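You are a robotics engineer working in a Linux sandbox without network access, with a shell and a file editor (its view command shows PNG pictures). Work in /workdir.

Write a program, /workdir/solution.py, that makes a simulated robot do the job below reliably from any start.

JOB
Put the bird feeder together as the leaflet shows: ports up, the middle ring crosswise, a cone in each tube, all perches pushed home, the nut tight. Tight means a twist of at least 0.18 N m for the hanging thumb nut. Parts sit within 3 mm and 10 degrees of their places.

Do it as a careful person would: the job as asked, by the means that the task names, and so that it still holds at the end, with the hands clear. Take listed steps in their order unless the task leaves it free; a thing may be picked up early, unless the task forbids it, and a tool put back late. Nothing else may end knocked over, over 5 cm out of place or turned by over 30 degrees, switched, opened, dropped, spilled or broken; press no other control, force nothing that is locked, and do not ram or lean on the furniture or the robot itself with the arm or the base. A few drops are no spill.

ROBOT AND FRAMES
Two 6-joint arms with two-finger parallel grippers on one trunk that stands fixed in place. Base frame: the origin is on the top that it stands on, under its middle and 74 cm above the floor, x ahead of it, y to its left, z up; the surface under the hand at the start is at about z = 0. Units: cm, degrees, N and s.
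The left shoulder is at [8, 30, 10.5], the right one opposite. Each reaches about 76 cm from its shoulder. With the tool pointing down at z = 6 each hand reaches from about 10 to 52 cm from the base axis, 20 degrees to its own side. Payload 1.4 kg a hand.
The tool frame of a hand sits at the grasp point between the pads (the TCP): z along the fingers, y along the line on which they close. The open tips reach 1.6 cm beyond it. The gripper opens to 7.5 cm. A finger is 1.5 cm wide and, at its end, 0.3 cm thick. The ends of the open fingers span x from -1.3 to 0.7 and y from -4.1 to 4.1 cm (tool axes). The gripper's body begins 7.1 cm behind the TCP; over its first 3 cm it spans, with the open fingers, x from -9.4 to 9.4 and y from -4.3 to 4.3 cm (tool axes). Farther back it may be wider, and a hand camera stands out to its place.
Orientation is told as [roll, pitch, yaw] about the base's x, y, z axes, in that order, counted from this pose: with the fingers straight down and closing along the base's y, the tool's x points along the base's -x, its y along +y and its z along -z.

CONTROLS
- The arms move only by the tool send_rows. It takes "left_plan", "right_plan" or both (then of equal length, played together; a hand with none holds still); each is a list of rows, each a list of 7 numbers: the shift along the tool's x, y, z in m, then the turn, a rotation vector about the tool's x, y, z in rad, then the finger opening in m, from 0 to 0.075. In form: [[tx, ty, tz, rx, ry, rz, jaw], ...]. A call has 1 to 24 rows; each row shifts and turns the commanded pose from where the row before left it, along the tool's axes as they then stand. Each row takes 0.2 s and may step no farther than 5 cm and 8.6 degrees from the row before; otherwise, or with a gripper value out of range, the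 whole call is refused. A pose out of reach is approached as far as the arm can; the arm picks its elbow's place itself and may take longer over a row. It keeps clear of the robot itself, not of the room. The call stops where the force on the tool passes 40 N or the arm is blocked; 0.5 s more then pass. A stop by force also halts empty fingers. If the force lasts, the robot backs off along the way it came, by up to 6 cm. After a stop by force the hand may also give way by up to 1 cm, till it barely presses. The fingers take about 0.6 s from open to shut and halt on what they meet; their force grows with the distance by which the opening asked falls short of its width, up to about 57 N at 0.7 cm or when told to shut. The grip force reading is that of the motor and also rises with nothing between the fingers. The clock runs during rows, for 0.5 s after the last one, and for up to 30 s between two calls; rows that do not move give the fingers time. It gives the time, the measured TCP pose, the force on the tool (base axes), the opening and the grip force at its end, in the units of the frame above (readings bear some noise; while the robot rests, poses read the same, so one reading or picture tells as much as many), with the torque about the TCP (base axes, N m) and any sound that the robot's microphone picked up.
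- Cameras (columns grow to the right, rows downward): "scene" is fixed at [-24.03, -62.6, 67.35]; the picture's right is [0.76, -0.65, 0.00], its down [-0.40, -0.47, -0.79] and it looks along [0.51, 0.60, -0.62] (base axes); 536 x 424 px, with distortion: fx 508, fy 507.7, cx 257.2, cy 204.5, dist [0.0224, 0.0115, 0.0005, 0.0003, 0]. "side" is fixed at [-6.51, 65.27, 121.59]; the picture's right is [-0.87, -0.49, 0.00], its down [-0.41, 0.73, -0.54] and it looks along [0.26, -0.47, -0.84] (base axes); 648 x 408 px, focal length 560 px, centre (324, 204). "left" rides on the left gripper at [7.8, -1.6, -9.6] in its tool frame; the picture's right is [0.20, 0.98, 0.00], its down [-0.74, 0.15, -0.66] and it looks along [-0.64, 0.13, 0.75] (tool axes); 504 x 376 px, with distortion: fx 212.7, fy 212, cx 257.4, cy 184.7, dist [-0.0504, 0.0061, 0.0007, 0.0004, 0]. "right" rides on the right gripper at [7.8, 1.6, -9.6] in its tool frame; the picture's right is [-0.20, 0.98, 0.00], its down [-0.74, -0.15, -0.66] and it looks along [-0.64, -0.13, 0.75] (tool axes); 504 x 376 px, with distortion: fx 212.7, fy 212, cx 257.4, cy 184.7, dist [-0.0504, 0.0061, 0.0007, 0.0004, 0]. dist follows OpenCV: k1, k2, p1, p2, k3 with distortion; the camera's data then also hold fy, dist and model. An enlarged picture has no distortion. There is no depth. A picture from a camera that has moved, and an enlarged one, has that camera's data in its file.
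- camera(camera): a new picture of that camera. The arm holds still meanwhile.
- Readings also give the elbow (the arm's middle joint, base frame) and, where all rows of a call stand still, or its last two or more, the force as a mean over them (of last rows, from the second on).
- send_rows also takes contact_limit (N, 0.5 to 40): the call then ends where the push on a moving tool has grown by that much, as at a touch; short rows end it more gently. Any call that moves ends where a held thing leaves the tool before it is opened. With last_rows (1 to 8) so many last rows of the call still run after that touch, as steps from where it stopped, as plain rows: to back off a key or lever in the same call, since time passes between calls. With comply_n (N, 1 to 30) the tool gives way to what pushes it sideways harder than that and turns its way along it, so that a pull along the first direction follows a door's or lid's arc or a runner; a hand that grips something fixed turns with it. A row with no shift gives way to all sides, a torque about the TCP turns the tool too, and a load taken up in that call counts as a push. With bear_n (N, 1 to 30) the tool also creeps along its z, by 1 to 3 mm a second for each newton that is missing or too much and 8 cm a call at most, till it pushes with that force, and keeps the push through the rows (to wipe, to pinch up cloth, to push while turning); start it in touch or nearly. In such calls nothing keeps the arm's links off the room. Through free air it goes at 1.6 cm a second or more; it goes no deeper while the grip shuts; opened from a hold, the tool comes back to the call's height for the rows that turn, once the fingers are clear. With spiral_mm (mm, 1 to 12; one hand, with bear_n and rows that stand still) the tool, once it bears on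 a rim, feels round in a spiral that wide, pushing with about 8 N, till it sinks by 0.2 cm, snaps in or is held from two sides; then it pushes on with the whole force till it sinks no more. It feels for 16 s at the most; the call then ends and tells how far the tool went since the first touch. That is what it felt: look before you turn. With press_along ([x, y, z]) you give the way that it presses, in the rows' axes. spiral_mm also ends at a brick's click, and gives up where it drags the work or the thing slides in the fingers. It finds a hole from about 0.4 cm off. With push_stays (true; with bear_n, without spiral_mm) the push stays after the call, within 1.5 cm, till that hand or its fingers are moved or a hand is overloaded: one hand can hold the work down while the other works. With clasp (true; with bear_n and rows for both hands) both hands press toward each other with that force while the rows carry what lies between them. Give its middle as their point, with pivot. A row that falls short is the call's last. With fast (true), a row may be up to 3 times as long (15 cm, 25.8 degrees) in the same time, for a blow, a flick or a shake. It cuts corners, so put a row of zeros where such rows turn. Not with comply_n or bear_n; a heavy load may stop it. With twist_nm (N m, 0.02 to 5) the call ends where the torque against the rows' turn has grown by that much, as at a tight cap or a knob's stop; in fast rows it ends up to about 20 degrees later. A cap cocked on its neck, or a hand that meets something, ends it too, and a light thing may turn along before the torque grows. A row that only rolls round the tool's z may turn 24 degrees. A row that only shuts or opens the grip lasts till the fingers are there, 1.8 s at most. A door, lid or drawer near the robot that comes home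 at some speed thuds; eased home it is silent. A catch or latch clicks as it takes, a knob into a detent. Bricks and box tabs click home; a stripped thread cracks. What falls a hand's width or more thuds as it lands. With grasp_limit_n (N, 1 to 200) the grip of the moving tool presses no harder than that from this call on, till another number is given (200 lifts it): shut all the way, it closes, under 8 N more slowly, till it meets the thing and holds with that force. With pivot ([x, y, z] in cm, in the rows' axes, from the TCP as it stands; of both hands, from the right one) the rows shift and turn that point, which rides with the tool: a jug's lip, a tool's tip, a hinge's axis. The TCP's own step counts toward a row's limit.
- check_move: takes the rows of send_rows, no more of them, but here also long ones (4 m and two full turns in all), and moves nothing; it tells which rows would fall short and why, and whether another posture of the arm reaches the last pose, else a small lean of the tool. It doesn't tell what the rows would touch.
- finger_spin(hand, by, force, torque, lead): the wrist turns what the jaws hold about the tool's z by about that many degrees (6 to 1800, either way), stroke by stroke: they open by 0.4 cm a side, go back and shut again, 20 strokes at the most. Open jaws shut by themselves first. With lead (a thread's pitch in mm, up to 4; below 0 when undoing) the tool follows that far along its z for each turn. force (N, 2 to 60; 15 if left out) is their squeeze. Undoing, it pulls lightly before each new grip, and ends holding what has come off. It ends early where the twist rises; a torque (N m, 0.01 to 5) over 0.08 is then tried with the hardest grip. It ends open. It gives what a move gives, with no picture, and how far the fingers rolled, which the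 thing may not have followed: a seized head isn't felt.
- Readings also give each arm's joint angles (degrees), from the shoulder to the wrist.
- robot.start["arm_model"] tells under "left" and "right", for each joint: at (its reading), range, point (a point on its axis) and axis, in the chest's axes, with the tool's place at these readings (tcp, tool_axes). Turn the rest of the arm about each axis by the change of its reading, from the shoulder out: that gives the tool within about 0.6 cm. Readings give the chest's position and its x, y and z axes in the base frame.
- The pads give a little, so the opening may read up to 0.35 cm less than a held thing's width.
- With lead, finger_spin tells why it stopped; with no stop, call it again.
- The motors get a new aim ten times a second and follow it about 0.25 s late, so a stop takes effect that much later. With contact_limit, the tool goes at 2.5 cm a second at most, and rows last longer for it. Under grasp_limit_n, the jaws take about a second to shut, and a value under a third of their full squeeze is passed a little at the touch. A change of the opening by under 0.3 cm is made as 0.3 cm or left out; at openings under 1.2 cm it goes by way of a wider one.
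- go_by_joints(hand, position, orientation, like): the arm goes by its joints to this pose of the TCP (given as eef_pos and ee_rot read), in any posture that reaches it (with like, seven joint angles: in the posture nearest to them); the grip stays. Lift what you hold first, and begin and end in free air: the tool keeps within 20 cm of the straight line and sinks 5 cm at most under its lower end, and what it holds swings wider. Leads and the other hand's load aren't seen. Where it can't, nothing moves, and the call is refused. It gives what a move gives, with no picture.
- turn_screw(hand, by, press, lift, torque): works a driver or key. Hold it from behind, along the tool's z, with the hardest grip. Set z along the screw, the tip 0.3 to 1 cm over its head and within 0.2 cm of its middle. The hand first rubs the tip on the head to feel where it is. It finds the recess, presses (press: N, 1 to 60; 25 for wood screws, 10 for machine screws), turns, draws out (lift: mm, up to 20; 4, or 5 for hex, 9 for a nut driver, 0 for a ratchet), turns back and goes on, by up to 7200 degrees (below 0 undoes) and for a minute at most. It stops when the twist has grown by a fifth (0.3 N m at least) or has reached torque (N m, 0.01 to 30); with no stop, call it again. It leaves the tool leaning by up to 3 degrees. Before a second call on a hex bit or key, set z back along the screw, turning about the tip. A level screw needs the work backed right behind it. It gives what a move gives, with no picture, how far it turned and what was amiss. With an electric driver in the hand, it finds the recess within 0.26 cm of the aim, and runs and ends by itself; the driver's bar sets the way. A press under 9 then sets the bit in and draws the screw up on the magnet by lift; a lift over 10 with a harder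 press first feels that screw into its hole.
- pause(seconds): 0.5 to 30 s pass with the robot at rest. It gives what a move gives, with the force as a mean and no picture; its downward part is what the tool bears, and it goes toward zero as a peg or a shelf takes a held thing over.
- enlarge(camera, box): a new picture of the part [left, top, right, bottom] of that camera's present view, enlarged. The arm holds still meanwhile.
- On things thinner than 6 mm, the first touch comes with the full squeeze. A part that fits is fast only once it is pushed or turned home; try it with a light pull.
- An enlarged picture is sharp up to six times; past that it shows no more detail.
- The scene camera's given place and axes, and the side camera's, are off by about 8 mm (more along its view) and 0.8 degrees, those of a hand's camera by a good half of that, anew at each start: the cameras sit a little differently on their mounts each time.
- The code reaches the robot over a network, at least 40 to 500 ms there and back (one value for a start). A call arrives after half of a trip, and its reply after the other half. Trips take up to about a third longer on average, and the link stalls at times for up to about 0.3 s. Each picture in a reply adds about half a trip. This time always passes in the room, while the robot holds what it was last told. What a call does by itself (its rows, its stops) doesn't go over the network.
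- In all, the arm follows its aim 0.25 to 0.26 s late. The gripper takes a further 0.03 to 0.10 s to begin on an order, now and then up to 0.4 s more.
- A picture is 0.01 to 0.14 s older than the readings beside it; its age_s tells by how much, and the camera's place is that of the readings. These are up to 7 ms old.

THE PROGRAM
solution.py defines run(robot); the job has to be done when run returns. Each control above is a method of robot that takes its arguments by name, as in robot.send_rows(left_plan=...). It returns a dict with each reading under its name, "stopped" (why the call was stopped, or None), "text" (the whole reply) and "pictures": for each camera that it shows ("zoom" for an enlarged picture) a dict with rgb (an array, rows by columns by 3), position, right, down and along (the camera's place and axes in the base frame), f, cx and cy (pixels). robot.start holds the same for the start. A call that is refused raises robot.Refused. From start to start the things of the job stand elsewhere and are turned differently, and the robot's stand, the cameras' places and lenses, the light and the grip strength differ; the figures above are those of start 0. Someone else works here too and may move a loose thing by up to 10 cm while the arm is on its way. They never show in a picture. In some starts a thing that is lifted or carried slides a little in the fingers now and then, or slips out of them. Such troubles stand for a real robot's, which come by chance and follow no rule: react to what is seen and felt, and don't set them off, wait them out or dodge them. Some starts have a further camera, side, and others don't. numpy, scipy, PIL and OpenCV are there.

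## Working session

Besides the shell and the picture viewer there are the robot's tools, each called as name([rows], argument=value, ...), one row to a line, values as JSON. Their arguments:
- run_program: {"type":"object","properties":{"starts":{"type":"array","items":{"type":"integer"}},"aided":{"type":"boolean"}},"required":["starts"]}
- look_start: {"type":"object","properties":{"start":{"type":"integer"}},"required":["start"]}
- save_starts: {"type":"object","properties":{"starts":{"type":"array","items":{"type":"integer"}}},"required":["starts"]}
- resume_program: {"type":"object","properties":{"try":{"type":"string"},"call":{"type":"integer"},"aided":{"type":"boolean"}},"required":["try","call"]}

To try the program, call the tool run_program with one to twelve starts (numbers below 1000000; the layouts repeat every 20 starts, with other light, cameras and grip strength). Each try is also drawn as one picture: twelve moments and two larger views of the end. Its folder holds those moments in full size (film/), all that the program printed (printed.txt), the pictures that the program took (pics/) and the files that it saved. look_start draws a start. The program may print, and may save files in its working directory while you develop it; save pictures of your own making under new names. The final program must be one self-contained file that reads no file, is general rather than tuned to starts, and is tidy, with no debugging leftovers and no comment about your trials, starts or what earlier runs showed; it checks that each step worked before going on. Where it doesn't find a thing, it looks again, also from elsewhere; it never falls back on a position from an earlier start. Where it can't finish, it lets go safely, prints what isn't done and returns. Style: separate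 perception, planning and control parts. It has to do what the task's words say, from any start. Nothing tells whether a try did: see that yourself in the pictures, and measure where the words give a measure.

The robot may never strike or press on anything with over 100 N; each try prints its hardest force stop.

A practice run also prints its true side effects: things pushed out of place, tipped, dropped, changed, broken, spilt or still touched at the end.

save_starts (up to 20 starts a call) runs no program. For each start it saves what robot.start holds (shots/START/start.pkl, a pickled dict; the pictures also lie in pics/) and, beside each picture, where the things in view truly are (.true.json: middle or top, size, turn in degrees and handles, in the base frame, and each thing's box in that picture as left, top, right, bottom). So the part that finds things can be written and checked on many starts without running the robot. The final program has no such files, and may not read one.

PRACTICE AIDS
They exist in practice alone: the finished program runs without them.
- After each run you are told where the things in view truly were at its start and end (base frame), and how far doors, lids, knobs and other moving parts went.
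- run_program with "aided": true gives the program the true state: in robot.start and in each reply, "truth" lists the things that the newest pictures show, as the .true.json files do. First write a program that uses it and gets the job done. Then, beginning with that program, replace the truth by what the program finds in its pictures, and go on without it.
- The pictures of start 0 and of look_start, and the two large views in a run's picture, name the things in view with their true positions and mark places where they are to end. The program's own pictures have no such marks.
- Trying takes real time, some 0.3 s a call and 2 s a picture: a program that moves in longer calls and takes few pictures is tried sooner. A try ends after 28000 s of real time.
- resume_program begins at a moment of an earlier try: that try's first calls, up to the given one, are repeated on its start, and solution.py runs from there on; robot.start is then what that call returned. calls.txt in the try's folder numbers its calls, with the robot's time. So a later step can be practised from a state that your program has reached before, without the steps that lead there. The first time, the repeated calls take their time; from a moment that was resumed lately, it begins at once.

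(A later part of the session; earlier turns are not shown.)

```bash
cd /workdir; cat src/80_job.py
```

```text
# ======================================================================================
# The job
# ======================================================================================

ATTEMPTS = 8
MOST_STROKES = 45
TIGHT = 0.28                            # N m, well over what the nut needs
FLEX = 0.055                            # cm for each N by which two arms bend beyond their readings


class Assembly(Bench):
    """Builds the feeder in the order of the leaflet."""

    def __init__(self, robot):
        super().__init__(robot)
        self.over_rod = False           # whether a part has come near the rod since the last was seated
        self.skew = None                # how the two arms' reckonings differed when they last looked together

    def loose(self, *kinds):
        """The loose parts of the first of these kinds of which there are any."""
        for _ in range(3):
            for kind in kinds:
                parts = [part for part in self.scene.parts if part.kind is kind]
                if parts:
                    return parts
            self.search()
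        raise Trouble(f"no {kinds[0].name} to be found")

    def sight_socket(self, perch, ring, mouth, loose):
        """The socket's mouth as the perch's arm has to reckon it, and the perch's tip from there."""
        own = perch.carrier.look(np.r_[perch.points, [ring.middle]])
        other = ring.carrier.look(np.r_[perch.points, ring.surroundings(0)])
        seen_perch, seen_ring, self.skew = relate(perch, ring, own, other, None if loose else self.skew, loose)
        if seen_perch.support < 0.7 * PERCH.proof or seen_ring.support < RING.proof:
            raise Trouble("a perch and its ring aren't to be seen together")
        if loose:
            perch.place = seen_perch.pose
        e = inverse(seen_ring.pose @ mouth) @ seen_perch.pose; print("   rel", e[:3, 3], np.degrees(e[:2, 2]))  # DEV
        return seen_ring.pose @ mouth, (inverse(seen_ring.pose @ mouth) @ seen_perch.pose)[:3, 3]

    def press(self, perch, socket, stages):
        """Presses the perch into the socket with one (force, depth) after the other."""
        pusher, holder = perch.carrier, perch.carrier.partner
        for force, depth in stages:
            tool = socket @ shift(-(depth + FLEX * force) * Z) @ inverse(perch.pose)
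            pusher.exert(-force * socket[:3, 2], socket[:3, 3])
            holder.exert(force * socket[:3, 2], socket[:3, 3])
            play({pusher: pusher.path_through([tool]), holder: [holder.q_goal]}, 1)

    def start_perch(self, perch, ring, mouth):
        """Gets the perch's tip into the socket, whose pose it returns.

        A perch that slides right in under a light push hasn't been taken by the fit, so it is started anew.
        """
        pusher, socket, slides = perch.carrier, ring.place @ mouth, 0
        for attempt in range(12):
            pusher.settle(socket @ shift((0.8 if attempt else 1.3) * Z) @ inverse(perch.pose))
            socket, tip = self.sight_socket(perch, ring, mouth, True)
            if norm(tip[:2]) < 0.3:
                pusher.settle(socket @ shift(0.3 * Z) @ inverse(perch.pose), 0.1)
                self.press(perch, socket, [(0, 0.3), (4, 0.5)])
                _, tip = self.sight_socket(perch, ring, mouth, False)
                if tip[2] < -0.95 and slides < 2:
                    slides += 1
                    self.press(perch, socket, [(0, 0), (0, -1), (0, -2), (0, -3)])
                elif norm(tip[:2]) < 0.18 and tip[2] < -0.16:
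                    return socket
                else:
                    self.press(perch, socket, [(0, 0)])
        raise Trouble("a perch didn't find its socket")

    def measure_perch(self, ring, side):
        """How deep the perch is in its socket, as the free hand sees it; 0 if it isn't there."""
        arm, socket = ring.carrier.partner, ring.place @ socket_pose(side, 0)
        marks, eyes, depth = transform(socket, np.outer((0.5, 3, 5.5), Z)), [], 0
        blinds = [(RING.shape, ring.place), *hand_shapes(ring.carrier.place, ring.carrier.width)]

        def liking(eye):
            return 1 - 1.5 * abs(unit(eye - marks[2]) @ socket[:3, 2]) - any(norm(eye - used) < 8 for used in eyes)

        while len(eyes) < 2 and depth < PERCH_HOME:
            self.go(arm, lookout(Space(arm, self.scene), marks, (19, 27), liking, blinds), polite=False)
            view = arm.look(np.r_[ring.surroundings(0.5), [transform(socket, 7 * Z)]])
            depth = max(depth, perch_depth(ring, side, view))
            eyes.append(view.eye)
        return depth

    def push_in(self, perch, socket, most):
        """Pushes a started perch in with up to that force and lets go of it. Returns where the hand did so."""
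        pusher = perch.carrier
        most = min(most, *(arm.strength(socket[:3, 2], socket[:3, 3]) for arm in self.arms))
        print("   most", round(most, 1))  # DEV
        with suppress(Trouble):
            self.press(perch, socket, [(0.35 * most, 0.7), (0.6 * most, 1.1), (0.8 * most, 1.4), (most, 1.5),
                                       (0.5 * most, 1.5), (3, 1.5)])
        pusher.set_jaw(opening_for(PERCH))
        self.press(perch, socket, [(0, 1.5)])
        tool = pusher.goal
        self.let_go(perch, shift(-3 * tool[:3, 2]))
        return tool

    def push_home(self, perch, ring, side, socket):
        """Pushes a started perch in, and again harder while it is seen to stand out too far."""
        pusher, before = perch.carrier, ring.kind
        tool = self.push_in(perch, socket, PERCH_PUSH)
        self.scene.lose(perch)
        ring.kind = RINGS[RINGS.index(before) + 1]
        for most in (31, 35, 35, None):
            depth = self.measure_perch(ring, side)
            if not depth:
                ring.kind = before
                raise Trouble("a perch isn't in its socket")
            if depth >= PERCH_HOME:
                return
            if most:
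                self.go(pusher, pusher.chain.reach(tool @ shift(-3 * Z)), polite=False)
                pusher.set_jaw(opening_for(PERCH))
                pusher.settle(tool)
                self.grasp(pusher, perch)
                tool = self.push_in(perch, socket, most)
        print(f"Not done: a perch stands {10 * (SOCKET_DEPTH - depth):.0f} mm short of home.")

    def fit_perch(self, ring):
        """Fetches a perch with the other hand and pushes it home in a held ring."""
        holder, pusher = ring.carrier, ring.carrier.partner
        side = 180 if ring.kind is RING else 0
        perch = self.fetch([part for part in self.scene.parts if part.kind is PERCH], [pusher])
        if perch.pose[0, 2] > 0:
            about = shift(PERCH_LENGTH * Z) @ turn(X, 180)
            perch.pose, perch.origin = perch.pose @ about, perch.origin @ about
        holder.set_jaw(0, grasp_limit_n=200)
        place, mouth = meeting(self.scene, ring, perch, side)
        self.go(holder, holder.chain.reach(place @ inverse(ring.pose)))
        self.see_held(ring)
        self.go(pusher, pusher.chain.reach(ring.place @ mouth @ shift(3 * Z) @ inverse(perch.pose)), polite=False)
        with pusher.backing_out():
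            socket = self.start_perch(perch, ring, mouth)
        self.push_home(perch, ring, side, socket)

    def ready_ring(self):
        """A ring with both its perches."""
        if self.loose(*RINGS[::-1])[0].kind is not FULL_RING:
            self.loose(PERCH)
            ring = self.fetch(self.loose(*RINGS[::-1]), self.arms)
            while ring.kind is not FULL_RING:
                self.fit_perch(ring)

    def take_for_rod(self, kind, seat):
        """Gets such a part into a hand in a way that suits the rod; returns it and its yaw there."""
        for least in (0.28, 0, 0, 0):
            parts = self.loose(kind)
            if kind is NUT:
                self.inspect_nut(parts[0])
            if kind is FULL_RING and parts[0].carrier is None:
                self.inspect_ring(parts[0])
            ways = threading_ways(self.scene, kind, self.scene.base.place @ seat)
            print("   ways", len(ways), round(ways[0][0], 2), ways[0][1].name, round(ways[0][3]))  # DEV
            if parts[0].carrier is None:
                ease, arm, part, part.pose, grasp, yaw = handiest(self.scene, parts, ways)
                if ease > least or ease > CHANCE.uniform(0.5, 1.2) * from_above(self.scene, parts, self.arms)[0]:
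                    self.take(arm, part, part.pose @ grasp)
                    return part, yaw
                parts = [self.fetch(parts, self.arms)]
            places = (staging_place(self.scene, parts[0], arm, grasp) for _, arm, grasp, _ in ways[::8])
            place = next((place for place in places if place is not None), None)
            self.put(parts[0], spare_place(self.scene, parts[0]) if place is None else place)
        raise Trouble(f"no way to take the {kind.name} to the rod")

    def see_base(self, arm, angle=16):
        """Corrects the place of the base, which may have turned by up to that angle."""
        base = self.scene.base
        guess = find_stack(base, [arm.look(base.surroundings(2.5))], angle=angle)
        if guess.support < BASE.proof:
            raise Trouble("the base isn't where it was")
        base.pose = shift(guess.pose[:3, 3] * (1, 1, 0)) @ turn(Z, heading(guess.pose[:3, 0]))

    def take_places(self, arm, tools):
        """Brings a hand to the first of its poses at the rod, and the other where it sees the rod from the side."""
        foot, postures = self.scene.base.place[:3, 3], [arm.chain.reach(tool) for tool in tools]
        self.make_way(arm, postures)
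        self.go(arm, postures[0])

        def liking(eye):
            return (0.4 + 0.6 * abs(unit((eye - foot) * (1, 1, 0)) @ tools[0][:3, 1]) ** 2
                    - abs(eye[2] - ROD_TOP + 4) / 60 - max(0, 20 - norm((eye - foot)[:2])) / 15)

        marks = foot + np.r_[np.linspace(0 * Z, (ROD_TOP + 3) * Z, 12), ROD_TOP * Z + lattice(X, Y, 1.5, 1.5)]
        self.go(arm.partner, lookout(Space(arm.partner, self.scene, partner=postures), marks, (20, 32), liking), False)
        self.see_base(arm.partner)

    def sight_rod(self, part, height, skew=None):
        """The base's foot, by the rod at that height, as the arm that holds the part has to reckon it."""
        arm, base = part.carrier, self.scene.base
        points = np.r_[part.surroundings(0.3), transform(base.place, np.outer((height, max(height - 5, 0)), Z))]
        own, other = arm.look(points), arm.partner.look(points)
        seen_part, seen_base, self.skew = relate(part, base, own, other, skew, height=height)
        if seen_part.support < 0.7 * part.kind.proof or seen_base.support < BASE.proof:
            raise Trouble(f"the {part.kind.name} and the rod aren't to be seen together")
        part.place = seen_part.pose
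        foot = transform(seen_base.pose, height * Z) - height * Z
        print("   rel", part.place[:3, 3] - foot, np.degrees(part.place[:2, 2]))  # DEV
        return foot

    def thread(self, part, yaw):
        """Gets the held part onto the rod's tip. Returns the base's foot as its arm reckons it."""
        arm, foot, entry = part.carrier, self.scene.base.place[:3, 3], ROD_TOP - part.kind.bore
        trial = NUT_START + 0.3 if part.kind is NUT else entry - 0.8    # from there it comes off freely
        for attempt in range(8):
            arm.settle(holding(part, foot + (ROD_TOP + (0.5 if attempt else 1.2)) * Z, yaw))
            foot = self.sight_rod(part, ROD_TOP)
            if attempt and norm((part.place[:3, 3] - foot)[:2]) < 0.3:
                arm.settle(holding(part, foot + (entry + 0.25) * Z, yaw), 0.1)
                arm.line(holding(part, foot + trial * Z, yaw), 2)
                if arm.lag[2] > 0.3:
                    arm.bear_down((2, 0), part.middle)
                rod, spot = self.sight_rod(part, ROD_TOP, self.skew), part.place[:3, 3]
                if norm((spot - rod)[:2]) < 0.6 and spot[2] < entry + min(foot[2] - 0.3, rod[2] - 0.2):
                    return foot
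        raise Trouble(f"the {part.kind.name} didn't go over the rod")

    def feel_down(self, part, foot, heights, yaw):
        """Lowers a part from height to height; tells whether it went freely all the way."""
        for height in heights:
            part.carrier.line(holding(part, foot + height * Z, yaw), 5)
            if part.carrier.lag[2] > 0.55:
                print("   jam", height, part.carrier.lag)  # DEV
                return False
        return True

    def lower(self, part, foot, height, yaw, firmness=1.0):
        """Brings a threaded part down over the rod's shoulder to its seat at that height."""
        arm, start, force = part.carrier, part.place[2, 3] - foot[2], firmness * part.kind.press
        heights = np.arange(min(ROD_SHOULDER + 0.9, start), max(ROD_SHOULDER - 2.2, height + 0.8), -0.7)
        for twist in (0, 6, -6, 12, -12):
            if self.feel_down(part, foot, heights, yaw + twist):
                break
        else:
            raise Trouble(f"the {part.kind.name} sticks on the rod")

        def sink(rise, speed):
            arm.line(holding(part, foot + min(height + rise, start) * Z, yaw + twist), speed)

        sink(1.1, 6)
        if part.kind is TUBE:
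            foot = self.sight_rod(part, height)
        sink(0.7, 3)
        sink(0.3, 2)
        arm.exert(-min(force, 3) * Z, part.middle)
        sink(0.1, 2)
        arm.bear_down((0.6 * force, force, 0.4 * force, 0) if force > 3 else (0,), part.middle)

    def stroke(self, arm, spot, degrees, force):
        """Bears down on the gripped nut, so that the base stays put, and turns it; tells if it got tight."""
        arm.bear_down((0.4 * force, force), spot + Z)
        tight = arm.swing(spot, degrees, 25, twist_nm=TIGHT)
        print("   stroke", DEV.calls, tight, arm.lag, arm.force, arm.torque, [(t["centre"], t["yaw"], t["tilt"]) for t in DEV.true("base")])  # DEV
        arm.bear_down((0.4 * force, 0), spot + Z)
        return tight

    def leave(self, part):
        """Lets go of a part on the rod, where it has yet to be seen."""
        self.scene.lose(part)
        self.scene.unchecked = Part(part.kind, inverse(self.scene.base.place) @ part.place)
        self.let_go(part, shift(-min(part.kind.width / 2 + 3.3, 6) * part.carrier.place[:3, 2]))

    def bring(self, kind, seat):
        """Fetches such a part and leaves it on the rod."""
        if self.scene.lost - self.unfound:
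            self.search()
        if kind is FULL_RING:
            self.ready_ring()
        part, yaw = self.take_for_rod(kind, seat)
        arm, foot, height = part.carrier, self.scene.base.place[:3, 3], seat[2, 3]
        heights = np.linspace(ROD_TOP + 2.5, height, 5)
        yaws = stroke_range(self.scene, arm, inverse(part.pose), heights) if kind is NUT else [yaw]
        self.take_places(arm, [holding(part, foot + z * Z, yaws[0]) for z in heights]
                         + [holding(part, foot + height * Z, yaw) for yaw in yaws[::-6]])
        self.over_rod = True
        self.see_held(part)
        print("   palm", palm_gap(part).round(2))  # DEV
        with arm.backing_out():
            foot = self.thread(part, yaws[0])
            if height < ROD_TOP - 12 and palm_gap(part) < 0.6:
                raise Trouble(f"the {kind.name} sits too deep in the hand")
            if kind is not NUT:
                self.lower(part, foot, height, yaw)
        if kind is NUT:
            arm.line(holding(part, foot + height * Z, yaws[0]), 2)
            self.stroke(arm, foot + height * Z, 0.7 * (yaws[-1] - yaws[0]), 7)
        self.leave(part)

    def reseat(self, kind, seat, place, firmness):
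        """Takes hold of a part that is on the rod but off its seat, and presses it there."""
        _, arm, grasp, yaw = threading_ways(self.scene, kind, self.scene.base.place @ seat)[0]
        spin = yaw - heading(place[:3, 0])
        part = Part(kind, place @ turn(Z, spin - wrapped(spin, kind.period)))
        tool = shift(place[:3, 3]) @ turn(Z, heading(part.place[:3, 0])) @ grasp
        self.take_places(arm, [tool @ shift(-5 * Z), tool])
        with arm.backing_out():
            arm.settle(tool)
            self.grasp(arm, part)
        self.scene.parts.append(part)
        self.see_held(part)
        self.lower(part, self.sight_rod(part, seat[2, 3]), seat[2, 3], yaw, firmness)
        self.leave(part)

    def see_threaded(self, kind, seat):
        """The pose of such a part on the rod, or None. Unless it is plainly seated, more views are taken."""
        base = self.scene.base
        part = Part(kind, base.place @ seat)
        marks = np.r_[part.middle + lattice(X, Y, kind.radius, kind.radius), [part.middle + 4 * Z, base.middle]]
        for count in (1, 2):
            views = [view for arm in self.arms for view in self.views_of(
                arm, marks, (17, 32), lambda eye: 1 - abs(unit(eye - part.middle)[2] - 0.3) / 3, count)]
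            if not views:
                raise Trouble("the rod can't be seen")
            guess = find_threaded(part, base, views)
            place = guess.pose if guess.support > max(kind.proof, 0.39) and tint(kind, guess.pose, views) > 0.25 else None
            if place is not None and is_seated(kind, inverse(part.place) @ place):
                break
        self.scene.unchecked = None if place is None else Part(kind, inverse(base.place) @ place)
        return place

    def mount(self, kind, height, angle):
        """Puts such a part on the rod, unless it is there already, and sees to it that it sits right."""
        base, seat = self.scene.base, shift(height * Z) @ turn(Z, angle)
        if not self.over_rod or not self.scene.lost[pieces_of(kind)[0]] or self.see_threaded(kind, seat) is None:
            self.bring(kind, seat)
        for firmness in (1.4, 1.8, 2.2):
            self.see_base(max(self.arms, key=lambda arm: norm(arm.place[:2, 3] - base.middle[:2])))
            place = self.see_threaded(kind, seat)
            print("   TRUE", [(t["name"][-5:], t["centre"], t["yaw"], t["tilt"]) for t in sorted(DEV.truth or [], key=lambda t: -t["centre"][2] - 99 * ("base" in t["name"])) if norm(t["centre"][:2] - base.middle[:2]) < 3][:3])  # DEV
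            if place is None:
                break
            if is_seated(kind, inverse(base.place @ seat) @ place):
                self.scene.pile(kind, seat, place[2, 3] - height)
                self.over_rod = False
                return
            self.reseat(kind, seat, place, firmness)
        raise Trouble(f"the {kind.name} isn't on its seat")

    def tighten(self):
        """Screws the nut down, stroke by stroke, till it is tight on the washer."""
        base = self.scene.base
        options = [(stroke_range(self.scene, arm, grasp_of(NUT, 0, tilt), (NUT_SEAT, NUT_START)), arm, tilt)
                   for arm in self.arms for tilt in (60, 52, 68)]
        yaws, arm, tilt = max(options, key=lambda option: len(option[0]))
        spot = transform(base.place, (NUT_SEAT + NUT_START) / 2 * Z)
        print("   strokes", arm.name, tilt, yaws[0], yaws[-1])  # DEV
        self.take_places(arm, [grasp_of(NUT, yaw, tilt, spot) for yaw in np.linspace(yaws[-1], yaws[0], 7)])
        stops, weight = 0, 16
        for _ in range(MOST_STROKES):
            views = [arm.look(spot + cube(2.5, 2.5))]
            arm.swing(spot, yaws[0] - heading(arm.goal[:3, 2]))
            nut, gap = find_screwed_nut(spot, base, views + [arm.look(spot + cube(2.5, 2.5))])
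            if nut.support < NUT.proof:
                raise Trouble("the nut isn't to be seen on the rod")
            spot, down = nut.pose[:3, 3], gap - self.scene.rise < 0.3
            arm.settle(grasp_of(NUT, yaws[0], tilt, spot), 0.12)
            arm.set_jaw(0, grasp_limit_n=40)
            stops = stops + 1 if self.stroke(arm, spot, yaws[-1] - yaws[0], weight if down else 7) else 0
            arm.set_jaw(opening_for(NUT))
            if _ % 5 == 4: DEV.check(self, "stroke%d" % _)  # DEV
            if down:
                before = heading(base.place[:3, 0])
                self.see_base(arm.partner, 90)
                if abs(wrapped(heading(base.place[:3, 0]) - before, 180)) > 12:     # it has turned along
                    weight = min(weight + 4, 26)
            if stops > 1:
                DEV.nut = arm, spot, yaws, tilt  # DEV
                arm.set_jaw(OPEN)
                if not down:
                    raise Trouble("the nut sticks above the washer")
                return
        raise Trouble("the nut doesn't get tight")

    def free_hands(self):
        """Sets down what the hands hold."""
        for arm in self.arms:
            part, arm.push = self.scene.held_by(arm), NO_PUSH
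            if part is None or arm.width < 0.3 or arm.jaw:
                arm.set_jaw(max(arm.jaw, arm.width + 1.8))
                self.scene.lose(part)
            elif norm((part.middle - self.scene.base.middle)[:2]) < 1.5 and part.place[2, 3] < ROD_TOP - 0.3:
                self.leave(part)
            else:
                part.reset_in_hand()
                self.put(part, spare_place(self.scene, part) if part.kind in RINGS else part.origin)
            arm.jaw = OPEN

    def persist(self, step, *arguments):
        """Does a step; after trouble it frees the hands, finds the base anew and does the step again."""
        for attempt in range(ATTEMPTS):
            try:
                if attempt and self.surveyed:
                    self.free_hands()
                    self.square_up()
                return step(*arguments)
            except Trouble as trouble:
                print("!!", DEV.calls, trouble)  # DEV
                DEV.check(self, "trouble")  # DEV
                last = trouble
        raise last

    def withdraw(self):
        """Frees both hands and takes them clear of the feeder."""
        for _ in range(3):
            with suppress(Trouble):
                self.free_hands()
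        for arm in self.arms:
            with suppress(Trouble):
                self.go(arm, arm.home)


def run(robot):
    job = Assembly(robot)
    steps = [("finding the parts", job.survey), ("finding the rod", job.square_up),
             *((f"mounting a {step[0].name}", job.mount, *step) for step in LEAFLET),
             ("tightening the nut", job.tighten)]
    try:
        while steps:
            job.persist(*steps[0][1:])
            del steps[0]
        print("The feeder is put together and its nut is tight.")
    except Trouble as trouble:
        print(f"Stopped, as {trouble}. Not done: {', '.join(step[0] for step in steps)}.")
    if job.scene:
        job.withdraw()
```

```bash
cd /workdir; cat src/70_work.py
```

```text
# ======================================================================================
# Control: looking round and handling things
# ======================================================================================

class Bench:
    """The two arms, what they know of the room, and the ways in which they keep that up to date."""

    def __init__(self, robot):
        self.robot = robot
        self.arms = left, right = Arm(robot, "left"), Arm(robot, "right")
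        left.partner, right.partner = right, left
        self.fixed = {name: View(picture) for name, picture in robot.start["pictures"].items()
                      if name in ("scene", "side")}
        self.watching = {}              # those of them that are aligned with the hands' reckoning
        self.scene = None
        self.surveyed = False
        self.unfound = Counter()        # the lost parts that have been searched for in vain
        DEV.arms = self.arms  # DEV

    def make_way(self, arm, postures):
        """Takes the other arm aside if it is near any of these postures."""
        other = arm.partner
        if any(q is None for q in postures):
            raise Trouble(f"no fitting posture for the {arm.name} arm")
        if min(arms_gap(arm, q, other.q) for q in postures) < 2.5:
            self.go(other, sidestep(Space(other, self.scene, partner=[arm.q, *postures])), polite=False)

    def go(self, arm, q, polite=True):
        """Takes the arm to a posture through free air."""
        if q is None:
            raise Trouble(f"no fitting posture for the {arm.name} arm")
        if polite:
            self.make_way(arm, [q])
        arm.anchor()
        space = Space(arm, self.scene)
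        way = space.route(arm.q_goal, q, 2.5) or space.route(arm.q_goal, q, 1.2)
        if way is None:
            raise Trouble(f"no free way for the {arm.name} arm")
        self.follow(arm, way)
        arm.trim()

    def follow(self, arm, way):
        """Goes through the waypoints, with an eye on the base where they lead near it."""
        rod = balls(transform(self.scene.base.place, np.linspace(0 * Z, ROD_TOP * Z, 8)), 0)
        for goal in way:
            start = arm.q_goal
            for end in np.linspace(start, goal, int(travel(start, goal) / 22) + 2)[1:]:
                hands = np.concatenate([Body(arm, mid).hand for mid in np.linspace(arm.q_goal, end, 3)])
                if gap_between(hands, rod) < (10 if arm.calibrated else 13) and travel(start, goal) > 1:
                    self.check_base()
                arm.sweep([end], rest=0)

    def check_base(self):
        """Makes sure that the base still stands where it did, if any camera can see it."""
        base = self.scene.base
        points = base.points[::40]
        bodies = {arm: Body(arm, arm.q, arm.width).all for arm in self.arms}
        options = []
        riding = {arm: arm.prospect(arm.place, arm.width) for arm in self.arms if arm.calibrated}
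        for camera, view in {**self.watching, **riding}.items():
            spheres = np.concatenate([body for arm, body in bodies.items() if arm is not camera]
                                     + [balls(part.points[::4], 0.6) for part in self.scene.parts if part.carrier])
            seen = unhidden(points, view, view.blinds) & ~screened(points, view.eye, spheres)
            options.append((seen.mean() + 0.15 * (camera in self.arms), camera))
        share, camera = max(options, key=lambda option: option[0])
        if share > 0.5:
            pose = base_shift(base, camera.look() if camera in self.arms else self.look_from(camera, self.round_base()))
            if pose is not None:
                base.pose = pose
                raise Trouble("the base has been moved")
        else: DEV.notes.append(("shift", DEV.calls, "none", 0, 0, np.zeros(3)))  # DEV

    def look_from(self, name, points=None):
        """A picture of a fixed camera, enlarged to frame the points if there are any."""
        view = take_picture(self.robot, name, None if points is None else self.fixed[name].frame(points))
        view.pose = self.fixed[name].pose
        DEV.view(None, view, DEV.last)  # DEV
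        return view

    def align_cameras(self):
        """Shifts the fixed cameras so that they show the base where it is reckoned to be."""
        base, self.watching = self.scene.base, {}
        for name, camera in self.fixed.items():
            score, pose = match_base(base, self.look_from(name, self.round_base()), 8, 0.25)
            print("   align", name, round(score, 2), pose[:3, 3] - base.place[:3, 3])  # DEV
            if score > 0.25:
                camera.move(base.place @ inverse(pose))
                self.watching[name] = camera

    def round_base(self):
        """Points of the room within which the base may be moved."""
        return np.concatenate([self.scene.base.points[::40] + offset for offset in lattice(X, Y, 8, 8)])

    def look_round(self, postures):
        """Views from those of each arm's postures that it can get to."""
        views = []
        for arm, wanted in postures.items():
            for q in tour(arm.q, wanted) + [arm.home]:
                space = Space(arm, self.scene)
                way = space.route(arm.q_goal, q, 3.5) if space.clearance(q) > 1 else None
                if way:
                    self.follow(arm, way)
                    play({arm: []}, 1)
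                    views.append(arm.look())
        return views

    def table_points(self, arm):
        """Points of the table on this arm's side of the base."""
        points = TABLE[::12, ::12].reshape(-1, 3) + Z
        aside = (points[:, 1] - self.scene.base.place[1, 3]) * np.sign(arm.foot[1])
        return points[(aside > -8) & (aside < 52) & (points[:, 0] > 12) & (points[:, 0] < 52)
                      & (norm(points - arm.foot, axis=1) < 56)]

    def spot_base(self):
        """Roughly where the base stands. If need be the hands turn on the spot to look for it."""
        for angle in (0, 35, -70):
            for arm in self.arms:
                arm.swing(arm.goal[:3, 3], angle)
            views = [self.look_from(name) for name in self.fixed]
            for arm in self.arms:
                views.append(arm.look())
                arm.lens.free = views[-1].free
            if (dish := spot_dish(views)) is not None:
                return dish
        raise Trouble("the base is nowhere to be seen")

    def survey(self):
        """Looks all over the table, calibrates the arms by it, and finds what stands there."""
        scene = self.scene = self.scene or Scene(self.arms, Part(BASE, shift(self.spot_base())))
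        dish = scene.base.place[:3, 3]
        self.align_cameras()
        front = max(arm.motors.forward(arm.home)[0, 3] for arm in self.arms) + 13
        wall = (front, 0, 15) + lattice(Y, Z / 4, 70, 2)
        scene.fixtures = np.r_[wall, (35, 0, 3.5) + lattice(X / 3, Y, 70, 2),
                               dish + Shape(lathe([(7, 0), (7, ROD_TOP), (0, ROD_TOP)])).sample(600)]
        rod = dish + np.outer((10, 18, 25), Z)
        spaces = [Space(arm, scene) for arm in self.arms]
        views = self.look_round({space.arm: survey_postures(space, self.table_points(space.arm), 12)
                                 + survey_postures(space, rod, 3, (40, 65)) for space in spaces})
        self.check_base()
        pairs = match_views(views)
        for arm, calibration in zip(self.arms, calibrate_arms(self.arms, views, pairs)):
            arm.adopt(*calibration)
        self.reframe(np.eye(4), views)
        leaning = find_base(views, 2)
        scene.base.pose = shift(leaning[:3, 3] * (1, 1, 0))
        self.reframe(scene.base.pose @ turn(Z, heading(leaning[:3, 0])) @ inverse(leaning), views)
        board = find_leaflet(triangulate(views, pairs))
        scene.leaflet = wall if board is None else board
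        self.take_stock(views)
        self.align_cameras()
        self.surveyed = True

    def reframe(self, change, views):
        for arm in self.arms:
            arm.chain.move(change)
            for view in views:
                if view.hand == arm.name:
                    arm.locate(view)

    def take_stock(self, views):
        """Finds the trays, makes sure of the known parts, and seeks the others."""
        scene = self.scene
        scene.trays = max(find_trays(views), scene.trays, key=len)
        for part in scene.parts[1:]:
            guess = find_lying(part, best_views(views, part.middle, 5))
            part.pose = guess.pose
            if guess.support < part.kind.proof:
                scene.lose(part)
        for anyhow, kind in itertools.product((False, True), dict.fromkeys(KIT)):
            rests = kind.rests if anyhow or kind is NUT else kind.rests[:1]
            for guess in seek(kind, rests, views, scene, scene.lost[kind]) if scene.lost[kind] else ():
                scene.parts.append(identify(kind, guess.pose, views))
        change = np.eye(4) if self.surveyed else table_tilt(scene)
        self.reframe(change, views)
        for part in scene.parts:
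            part.pose = scene.rested(part.kind, change @ part.pose)
        scene.note_fixtures()
        self.unfound = scene.lost
        print("   lost", [kind.name for kind in scene.lost.elements()])  # DEV

    def search(self):
        """Looks all over the table again."""
        for arm in self.arms:
            self.go(arm, arm.home)
        self.take_stock(self.look_round({arm: survey_postures(Space(arm, self.scene), self.table_points(arm), 12)
                                         for arm in self.arms}))

    def square_up(self):
        """Finds the base's place, and how its square rod is turned, from several sides."""
        base, whole, tops = self.scene.base, [], []
        for arm, aside in itertools.product(self.arms, (-20, 15)):
            marks = transform(base.place, np.outer((0, 12, ROD_TOP), Z))
            wanted = direction(heading(arm.foot - marks[0]) + aside)
            q = lookout(Space(arm, self.scene), marks, (24, 32),
                        lambda eye: 1 - angle_between((eye - marks[0]) * (1, 1, 0), wanted) / 60)
            if q is not None:
                self.go(arm, q)
                self.check_base()
                whole.append(arm.look(base.surroundings(2)))
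                tops.append(arm.look(transform(base.place, np.outer((14, 26), Z))))
        if len(whole) < 2:
            raise Trouble("the base can't be seen from two sides")
        guess = find_stack(base, whole, 3, 90)
        if guess.support < BASE.proof:
            raise Trouble("the base isn't where it was")
        rods = [Guess(BASE.shape, guess.pose @ turn(Z, yaw), doubt(0.1, [0.3, 0.3, 8]))
                for yaw in range(-45, 45, 15) if base.kind is BASE]
        for rod in rods:
            fit([rod], tops, 0.12)
        print("   yaw", guess.pose[:3, 3], round(guess.support, 2), [(round(heading(g.pose[:3, 0])), round(float(g.support), 2)) for g in rods])  # DEV
        best = max(rods, key=lambda rod: rod.support, default=guess)
        base.pose = shift(guess.pose[:3, 3] * (1, 1, 0)) @ turn(Z, heading(best.pose[:3, 0]))

    def views_of(self, arm, points, distances, liking, count=1):
        """Enlarged pictures of the points from up to so many different sides."""
        middle, views = points.mean(0), []

        def novelty(eye):
            return liking(eye) * (min([40] + [angle_between(eye - middle, view.eye - middle) for view in views]) / 40) ** 2

        for _ in range(count):
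            q = lookout(Space(arm, self.scene), points, distances, novelty)
            if q is not None:
                self.go(arm, q)
                views.append(arm.look((points[:, None] + cube(2, 2)).reshape(-1, 3)))
        return views

    def views_over(self, points):
        """Close views from above of points on the table."""
        middle = points.mean(0)
        for arm in sorted(self.arms, key=lambda arm: norm(arm.foot - middle)):
            if views := self.views_of(arm, points, (17, 30), lambda eye: unit(eye - middle)[2], 2):
                return views
        raise Trouble("no hand can look at a part from above")

    def inspect_nut(self, nut):
        """Takes a close look at how the nut lies."""
        views = self.views_over(nut.middle + lattice(X, Y, 2, 2))
        guess = find_loose_nut(nut.middle * (1, 1, 0) + self.scene.level(nut.middle[None]) * Z, views)
        if guess.support < NUT.proof:
            self.scene.lose(nut)
            raise Trouble("the nut isn't where it was")
        nut.pose = guess.pose

    def inspect_ring(self, ring):
        """Makes sure that a ring on the table still has both its perches."""
        views = self.views_over(transform(ring.place, np.linspace((-7, 0, 2), (7, 0, 2), 5)))
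        if identify(RING, find_lying(ring, views).pose, views).kind is not FULL_RING:
            self.scene.lose(ring)
            raise Trouble("a ring doesn't stand there with both its perches")

    def see_lying(self, arm, part):
        """Corrects the place of a part that lies before the arm's camera."""
        guess = find_lying(part, [arm.look(part.surroundings(1.8))])
        if guess.support < part.kind.proof:
            self.scene.lose(part)
            raise Trouble(f"the {part.kind.name} isn't where it was")
        part.place = guess.pose

    def see_held(self, part):
        """Corrects the place of a part in the fingers."""
        guess = find_held(part, part.carrier.look(part.surroundings(0.8)))
        if guess.support < part.kind.proof or not part.carrier.grips(part):
            raise Trouble(f"the {part.kind.name} doesn't sit in the fingers")
        part.place = guess.pose

    def grasp(self, arm, part):
        arm.set_jaw(0, grasp_limit_n=part.kind.squeeze)
        if part.kind is PERCH and arm.width > PERCH.width + 0.16:      # its fork is caught too
            print("   width", arm.width)  # DEV
            arm.set_jaw(opening_for(PERCH))
            arm.line(shift(0.2 * Z) @ arm.goal @ shift(0.2 * X))
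            arm.set_jaw(0)
        if not arm.grips(part):
            print("   width", arm.width)  # DEV
            if arm.width < 0.3:
                self.scene.lose(part)
            arm.set_jaw(opening_for(part.kind))
            raise Trouble(f"the fingers missed the {part.kind.name}")
        part.origin, part.taken_by, part.carrier = part.place, arm.place, arm
        part.reset_in_hand()

    def take(self, arm, part, tool):
        """Picks a part up with the hand in that pose."""
        grasp = inverse(part.place) @ tool
        arm.set_jaw(viewing_opening(part.kind))
        self.make_way(arm, [arm.chain.reach(HOVER @ tool), arm.chain.reach(tool)])
        self.go(arm, arm.chain.reach(HOVER @ tool))
        self.see_lying(arm, part)
        tool = part.place @ grasp
        arm.jaw = opening_for(part.kind)
        arm.line(HOVER @ tool, rest=1)
        with arm.backing_out():
            arm.settle(tool, 0.12)
            self.grasp(arm, part)
            arm.line(HOVER @ tool, rest=1)
        self.see_held(part)

    def fetch(self, parts, arms):
        """Takes the handiest of these parts from above."""
        ease, arm, part, tool = from_above(self.scene, parts, arms)
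        if not ease:
            raise Trouble("no part that is needed next can be grasped")
        print("   fetch", arm.name, round(ease, 2))  # DEV
        self.take(arm, part, tool)
        return part

    def let_go(self, part, way_out):
        """Opens the fingers and takes the hand off by that shift."""
        arm = part.carrier
        part.pose, part.carrier = part.place, None
        arm.set_jaw(opening_for(part.kind))
        arm.line(way_out @ arm.goal)
        arm.jaw = OPEN

    def put(self, part, place):
        """Sets a held part down."""
        arm, tool = part.carrier, place @ inverse(part.pose)
        self.make_way(arm, [arm.chain.reach(HOVER @ tool), arm.chain.reach(tool)])
        self.go(arm, arm.chain.reach(HOVER @ tool))
        with suppress(Trouble):
            self.see_held(part)
            if Space(arm, self.scene, without=[part]).comfort(shift(0.5 * Z) @ place @ inverse(part.pose)):
                tool = place @ inverse(part.pose)
        arm.touch_down(tool)
        self.let_go(part, HOVER)
        part.pose = place
```

```bash
cd /workdir; cat dev/exp40.py dev/mk40.py dev/build.sh dev/res.sh dev/main.py; cat runs/032_start115/dev.txt | tail -40
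```

```text
def main(robot):
    b=DEV.restore(robot); holder,pusher=b.arms; ring,perch=[b.scene.held_by(a) for a in b.arms]
    b.see_held(ring); mouth=socket_pose(180,0); mouth=mouth@turn(Z,heading((inverse(ring.place@mouth)@perch.place)[:3,0]))
    fast=[(0,.3),(4,.5)]; slow=[(0,-.15),(0,0),(0,.15),(0,.3),(.3,.3),(.6,.35),(1,.4),(1.5,.4),(2,.5),(3,.5),(4,.5)]
    I=np.eye(4)
    for name,change,stages in [('base',I,fast),('slow',I,slow),('base',I,fast),('x+4',turn(X,4),fast),('x-4',turn(X,-4),fast),('y+4',turn(Y,4),fast),('y-4',turn(Y,-4),fast),('r+20',turn(Z,20),fast),('r-20',turn(Z,-20),fast)]:
        m=mouth@change; socket=ring.place@m; print('##',name)
        try:
            for k in range(4):
                pusher.settle(socket@shift((.8 if k else 1.5)*Z)@inverse(perch.pose)); socket,tip=b.sight_socket(perch,ring,m,True)
                if k and norm(tip[:2])<.3: break
            if tip[2]<0: print('STUCK'); break
            pusher.settle(socket@shift(.3*Z)@inverse(perch.pose),.1)
            if stages is slow:
                for s in stages: b.press(perch,socket,[s]); print(s); b.sight_socket(perch,ring,m,False)
            else: b.press(perch,socket,stages)
            _,tip=b.sight_socket(perch,ring,m,False); print('!!',name,tip)
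            b.press(perch,socket,[(0,0),(0,-1),(0,-2),(0,-3)])
        except Trouble as t: print('!!',t)
from offline import *
import sol
run,ck,call=sys.argv[1],int(sys.argv[2]),int(sys.argv[3])
L=load_run(run); job=load_check(run,ck); sc=job.scene; M=[m for m in L['moves'] if m['call']<=call]
for arm in job.arms:
    m=[m for m in M if m['h']==arm.name][-1]; arm.read(M[-1]['d']); arm.aim,arm.q_goal,arm.jaw=m['aim'],m['q_goal'],0
    g=[m for m in M if m['h']==arm.name and 'grasp_limit_n' in m['opt'] and m['call']>ck][0]
    part=min(sc.parts,key=lambda p:norm(p.middle-g['pose'][:3,3])); part.origin,part.taken_by,part.carrier=part.place,g['pose'],arm; part.reset_in_hand(); print(part.kind.name)
job.robot=job.arms[0].robot=job.arms[1].robot=object(); sol.DEV.calls=call; sol.DEV.check(job,'x')
open('/workdir/solution.py','a').write('\nSTATE=%r\n'%((call,sol.DEV.checks[call][1]),))
#!/bin/bash
# build.sh [experiment.py]: development build with logging
cd /workdir; cat src/*.py dev/devlog.py $@ > solution.py; python3 -m py_compile solution.py; date
#!/bin/bash
# res.sh RUN CALL [exp]
cd /workdir; dev/build.sh ${3:-dev/main.py}; python3 dev/state.py $1 $2

def main(robot):
    global ATTEMPTS
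    b=DEV.restore(robot); again=b is not None and getattr(b,'label','').startswith('trouble')
    if b is None: b=Assembly(robot); b.step=0
    steps=[(b.survey,),(b.square_up,)]+[(b.mount,*s) for s in LEAFLET]+[(b.tighten,)]
    if again and b.surveyed: b.persist(lambda:(b.free_hands(),b.square_up()))
    try:
        while b.step<min(len(steps),globals().get('LAST',99)):
            ATTEMPTS=3 if b.step==14 else 6
            b.persist(*steps[b.step]); b.step+=1; DEV.check(b,'step%d'%b.step)
    except Trouble as t: print('!! GAVE UP',t)
    b.withdraw(); print('END step',b.step)
      relate [ 0.12  0.   -0.12] 1.89 [0.88 0.54] [-0.    0.   -0.    0.01  0.07  0.11]
   rel [-0.09 -0.48  0.75] [-0.17 -0.09]
      relate [ 0.    0.   -0.12] 1.83 [0.88 0.59] [ 0.01  0.01 -0.01 -0.01  0.02  0.02]
   rel [-0.31 -0.06  0.91] [-3.08 -0.89]
      relate [-0.48  0.   -0.24] 0.72 [0.87 0.55] [-0.01  0.    0.01  0.04  0.05  0.23]
   rel [ 0.05  0.17 -0.12] [-0.56  0.21]
!! y+4 [ 0.05  0.17 -0.12]
## y-4
      relate [ 0.24 -0.24 -0.6 ] 1.98 [0.89 0.59] [-0.   -0.01  0.01  0.02 -0.06 -0.08]
   rel [0.02 0.72 1.32] [-0.31 -0.06]
      relate [ 0.12 -0.12 -0.36] 1.72 [0.87 0.53] [-0.01 -0.04  0.02  0.03 -0.06 -0.14]
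   rel [-0.04 -0.06  0.87] [-0.12  0.67]
      relate [-0.24 -0.12 -0.36] 0.52 [0.83 0.6 ] [ 0.    0.01 -0.    0.    0.02  0.03]
   rel [-0.51 -0.04  0.  ] [-5.32 -1.07]
!! y-4 [-0.51 -0.04  0.  ]
## r+20
      relate [ 0.24 -0.24 -0.12] 1.7 [0.86 0.6 ] [ 0.    0.02 -0.03  0.04  0.37  0.35]
   rel [-1.17  0.87  1.86] [-6.23 -0.09]
   ASTRAY 390 right [ 0.41  0.67  0.4   2.31 -2.36 -0.17]
      relate [ 0.12 -0.48 -0.24] 1.62 [0.9 0.6] [-0.02 -0.01  0.01 -0.    0.36  0.22]
   rel [-0.73  0.95  1.51] [-1.46 -1.22]
   ASTRAY 395 right [ 0.27  0.53  0.58  2.97 -1.14  0.27]
      relate [ 0.24  0.36 -0.12] 1.45 [0.86 0.52] [ 0.    0.01 -0.01  0.04  0.06  0.1 ]
   rel [ 0.04 -0.04  1.37] [-1.29 -1.84]
      relate [ 0.36  0.72 -0.24] 0.39 [0.73 0.58] [-0.01 -0.    0.01  0.01  0.01  0.02]
   rel [ 0.2  -0.34 -0.87] [-0.2  -1.24]
!! r+20 [ 0.2  -0.34 -0.87]
## r-20
   ASTRAY 411 right [-1.26 -1.71 -1.82 -6.15  5.25 -1.45]
   ASTRAY 412 right [-0.18 -0.41 -0.97 -2.6   1.65  0.58]
      relate [ 0.12 -0.12 -0.24] 1.97 [0.87 0.62] [ 0.   -0.    0.    0.17 -0.11 -0.22]
   rel [1.1  1.02 1.28] [-0.95 -1.22]
      relate [ 0.12 -0.12 -0.24] 1.99 [0.88 0.58] [ 0.03  0.02 -0.01  0.08 -0.14 -1.02]
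   rel [0.57 0.37 0.62] [ 1.62 -0.64]
      relate [ 0.   -0.12 -0.24] 1.99 [0.85 0.57] [ 0.    0.02 -0.01 -0.06  0.1   0.36]
   rel [-0.12 -0.01  0.8 ] [-2.56 -1.06]
      relate [-0.12 -0.12 -0.24] 0.74 [0.8  0.58] [-0.01 -0.    0.01 -0.    0.03  0.26]
   rel [ 0.04 -0.13 -0.66] [-0.2  -0.06]
!! r-20 [ 0.04 -0.13 -0.66]
real 340 cpu 26 calls 433 pics 85
```

```bash
cd /workdir; sed -n 225,290p runs/030_start115/calls.txt | cut -c1-200; grep -v relate runs/030_start115/dev.txt | sed -n 1,50p
```

```text
225 307.5 s enlarge
226 309.1 s send_rows
227 309.1 s enlarge
228 310.4 s send_rows
229 311.4 s send_rows
230 311.4 s enlarge
231 311.5 s enlarge
232 313.1 s send_rows
233 313.2 s enlarge
234 313.3 s enlarge
235 315.1 s send_rows
236 316.1 s send_rows
237 317.0 s send_rows
238 317.1 s enlarge
239 317.2 s enlarge
240 318.8 s send_rows
241 319.7 s send_rows
242 320.7 s send_rows
243 321.6 s send_rows
244 322.6 s send_rows
245 323.3 s send_rows
246 323.4 s enlarge
247 323.5 s enlarge
248 325.0 s send_rows
249 325.9 s send_rows
250 326.9 s send_rows
251 326.9 s enlarge
252 327.0 s enlarge
253 328.6 s send_rows
254 329.6 s send_rows
255 330.5 s send_rows
256 331.5 s send_rows
257 332.5 s send_rows
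258 332.5 s enlarge
259 332.6 s enlarge
260 334.4 s send_rows
261 335.1 s send_rows
262 336.1 s send_rows
263 337.1 s send_rows
264 337.1 s enlarge
265 337.2 s enlarge
266 338.8 s send_rows
267 339.8 s send_rows
268 340.8 s send_rows
269 341.7 s send_rows
270 342.9 s send_rows
271 343.9 s send_rows
272 344.9 s send_rows
273 345.9 s send_rows
274 346.6 s send_rows
275 347.7 s send_rows
276 365.6 s enlarge
277 367.7 s send_rows
278 367.7 s enlarge
279 370.1 s send_rows
280 370.1 s enlarge
281 371.7 s send_rows
282 371.8 s camera
283 373.9 s send_rows
284 373.9 s camera
285 375.8 s send_rows
286 375.9 s enlarge
287 380.7 s send_rows
288 385.1 s camera
289 386.7 s send_rows
290 386.8 s enlarge
dish 0.8781769
   align scene 0.35 [1.75 0.75 0.  ]
   align side 0.65 [-0.25 -1.    0.  ]
cal 170 0.038 [0.05 0.03 0.03 0.02 0.04 0.03] 
   [-0.2   0.15 -0.47  0.17 -2.19  1.6 ] [-0.12 -0.04 -0.35] [ 0.14 -0.2  -0.01] [ 0.27  0.23 -0.14] 
   [ 0.01  0.14 -0.57  0.01  1.1  -1.16] [0.5  0.08 0.01] [-0.29 -0.16 -0.01] [-0.27 -0.23  0.14]
dish 0.8710543
  base [25.87 -3.46 -0.11] 0.62
leaflet 2259 2171 [50.19 -9.31  0.  ] [0.5  0.   0.87] -12.91880211298469 17.33722039886778
  seek roof 0.82/0.93(37.9 -28.6 1.95)
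  seek ring 0.61/0.95(39.7 34.3 1.94) 0.61/0.95(19.6 34.4 1.98) 0.55/0.94(29.6 34.4 1.95) 0.12/0.24(14.6 -24.7 1.93)
   perch? 0.04 0.01
   perch? 0.02 0.35
   perch? 0.06 0.0
   perch? 0.04 0.35
   perch? 0.07 0.0
   perch? 0.07 0.28
  seek cone 0.83/0.72(39.7 16.6 1.51) 0.82/0.69(29.6 16.7 1.55) 0.81/0.66(19.5 16.7 1.55) 0.35/0.36(36.8 -44.2 1.59)
  seek perch 0.84/0.85(26.4 -27.8 2.01) 0.85/0.84(26.3 -40.5 1.91) 0.83/0.82(21.3 -27.8 2.02) 0.83/0.82(21.3 -40.4 1.88) 0.84/0.78(16.3 -27.7 1.96) 0.80/0.81(16.2 -40.4 1.84) 0.50/0.39(19.6 -67.4 1.68) 0.30/0.39(3.8 37.0 1.83)
  seek nut 0.54/0.58(37.0 -44.0 1.66)
  seek washer 0.79/0.85(23.0 -33.5 0.57) 0.26/0.72(23.1 -66.2 0.20) 0.17/0.00(4.2 -53.7 0.37)
  seek tube 0.55/1.00(29.6 24.2 2.26) 0.55/1.00(39.7 24.1 2.30) 0.52/1.00(19.5 24.2 2.16) 0.15/1.00(48.7 26.7 1.79) 0.12/1.00(15.8 -22.0 2.40)
level [-0.05  0.07] -0.05 [ 0.07 -0.13  0.08  0.1   0.08 -0.13 -0.1  -0.11  0.11  0.02  0.11 -0.01  0.05 -0.05  0.08 -0.12 -0.    0.05 -0.1 ]
   lost []
   align scene 0.13 [-3.5 -6.5  0. ]
   align side 0.71 [-0.75  2.    0.  ]
== call 154 step1 t=150 real 541
   climb lookout [0.7  0.7  0.7  0.69] [ -1.   6.  -3. -27.  49.   1.   4.  29.]
   climb lookout [0.7 0.7 0.7 0.7] [ 8.  7. -5. 52. 15. 22.  1. 30.]
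   climb lookout [0.7 0.7 0.7 0.7] [ -3.  -1.   2. -19.  57. -12.  16.  24.]
   climb lookout [0.7  0.69 0.7  0.7 ] [  5.   2.   1.   8.  39. -11.  -0.  29.]
   stack [-0.01  0.01  0.1   0.07 -0.11  0.02] 0.69
   yaw [25.85 -3.43  0.1 ] 0.69 [(-34, 0.46), (-12, 0.54), (-4, 0.65), (0, 0.64), (0, 0.64), (32, 0.49)]
== call 184 step2 t=211 real 610
   fetch left 0.92
   lying ring [ 0.03  0.05  0.07 -0.05 -0.1  -0.52] 0.66/0.94
   held ring [-0.    0.   -0.04  0.13  0.08 -0.4 ] 0.72/0.92 5.66
   fetch right 0.27
   lying perch [-0.12  0.12 -0.02  0.01  0.   -0.07] 0.92/0.84
   held perch [ 0.11  0.04 -0.02  0.27  0.14  0.11] 0.75/0.50 0.68
   climb meeting [-0.02 -0.08  0.53 -0.01] [ 32.  16.  11. -58.  29. -82.  -5.]
   held ring [-0.01  0.01 -0.   -0.16 -0.24  0.  ] 0.71/0.85 5.62
   rel [0.09 0.42 1.4 ] [-0.07  0.32]
   rel [0.03 0.05 0.74] [0.37 0.26]
   rel [-0.02  0.02 -1.42] [0.96 1.83]
   rel [0.02 0.18 0.77] [ 0.33 -0.29]
   rel [-0.01  0.   -1.42] [0.56 1.7 ]
   rel [-0.1  -0.07  0.74] [0.92 0.09]
   rel [-0.01  0.02 -1.41] [0.26 1.93]
   most 25
```

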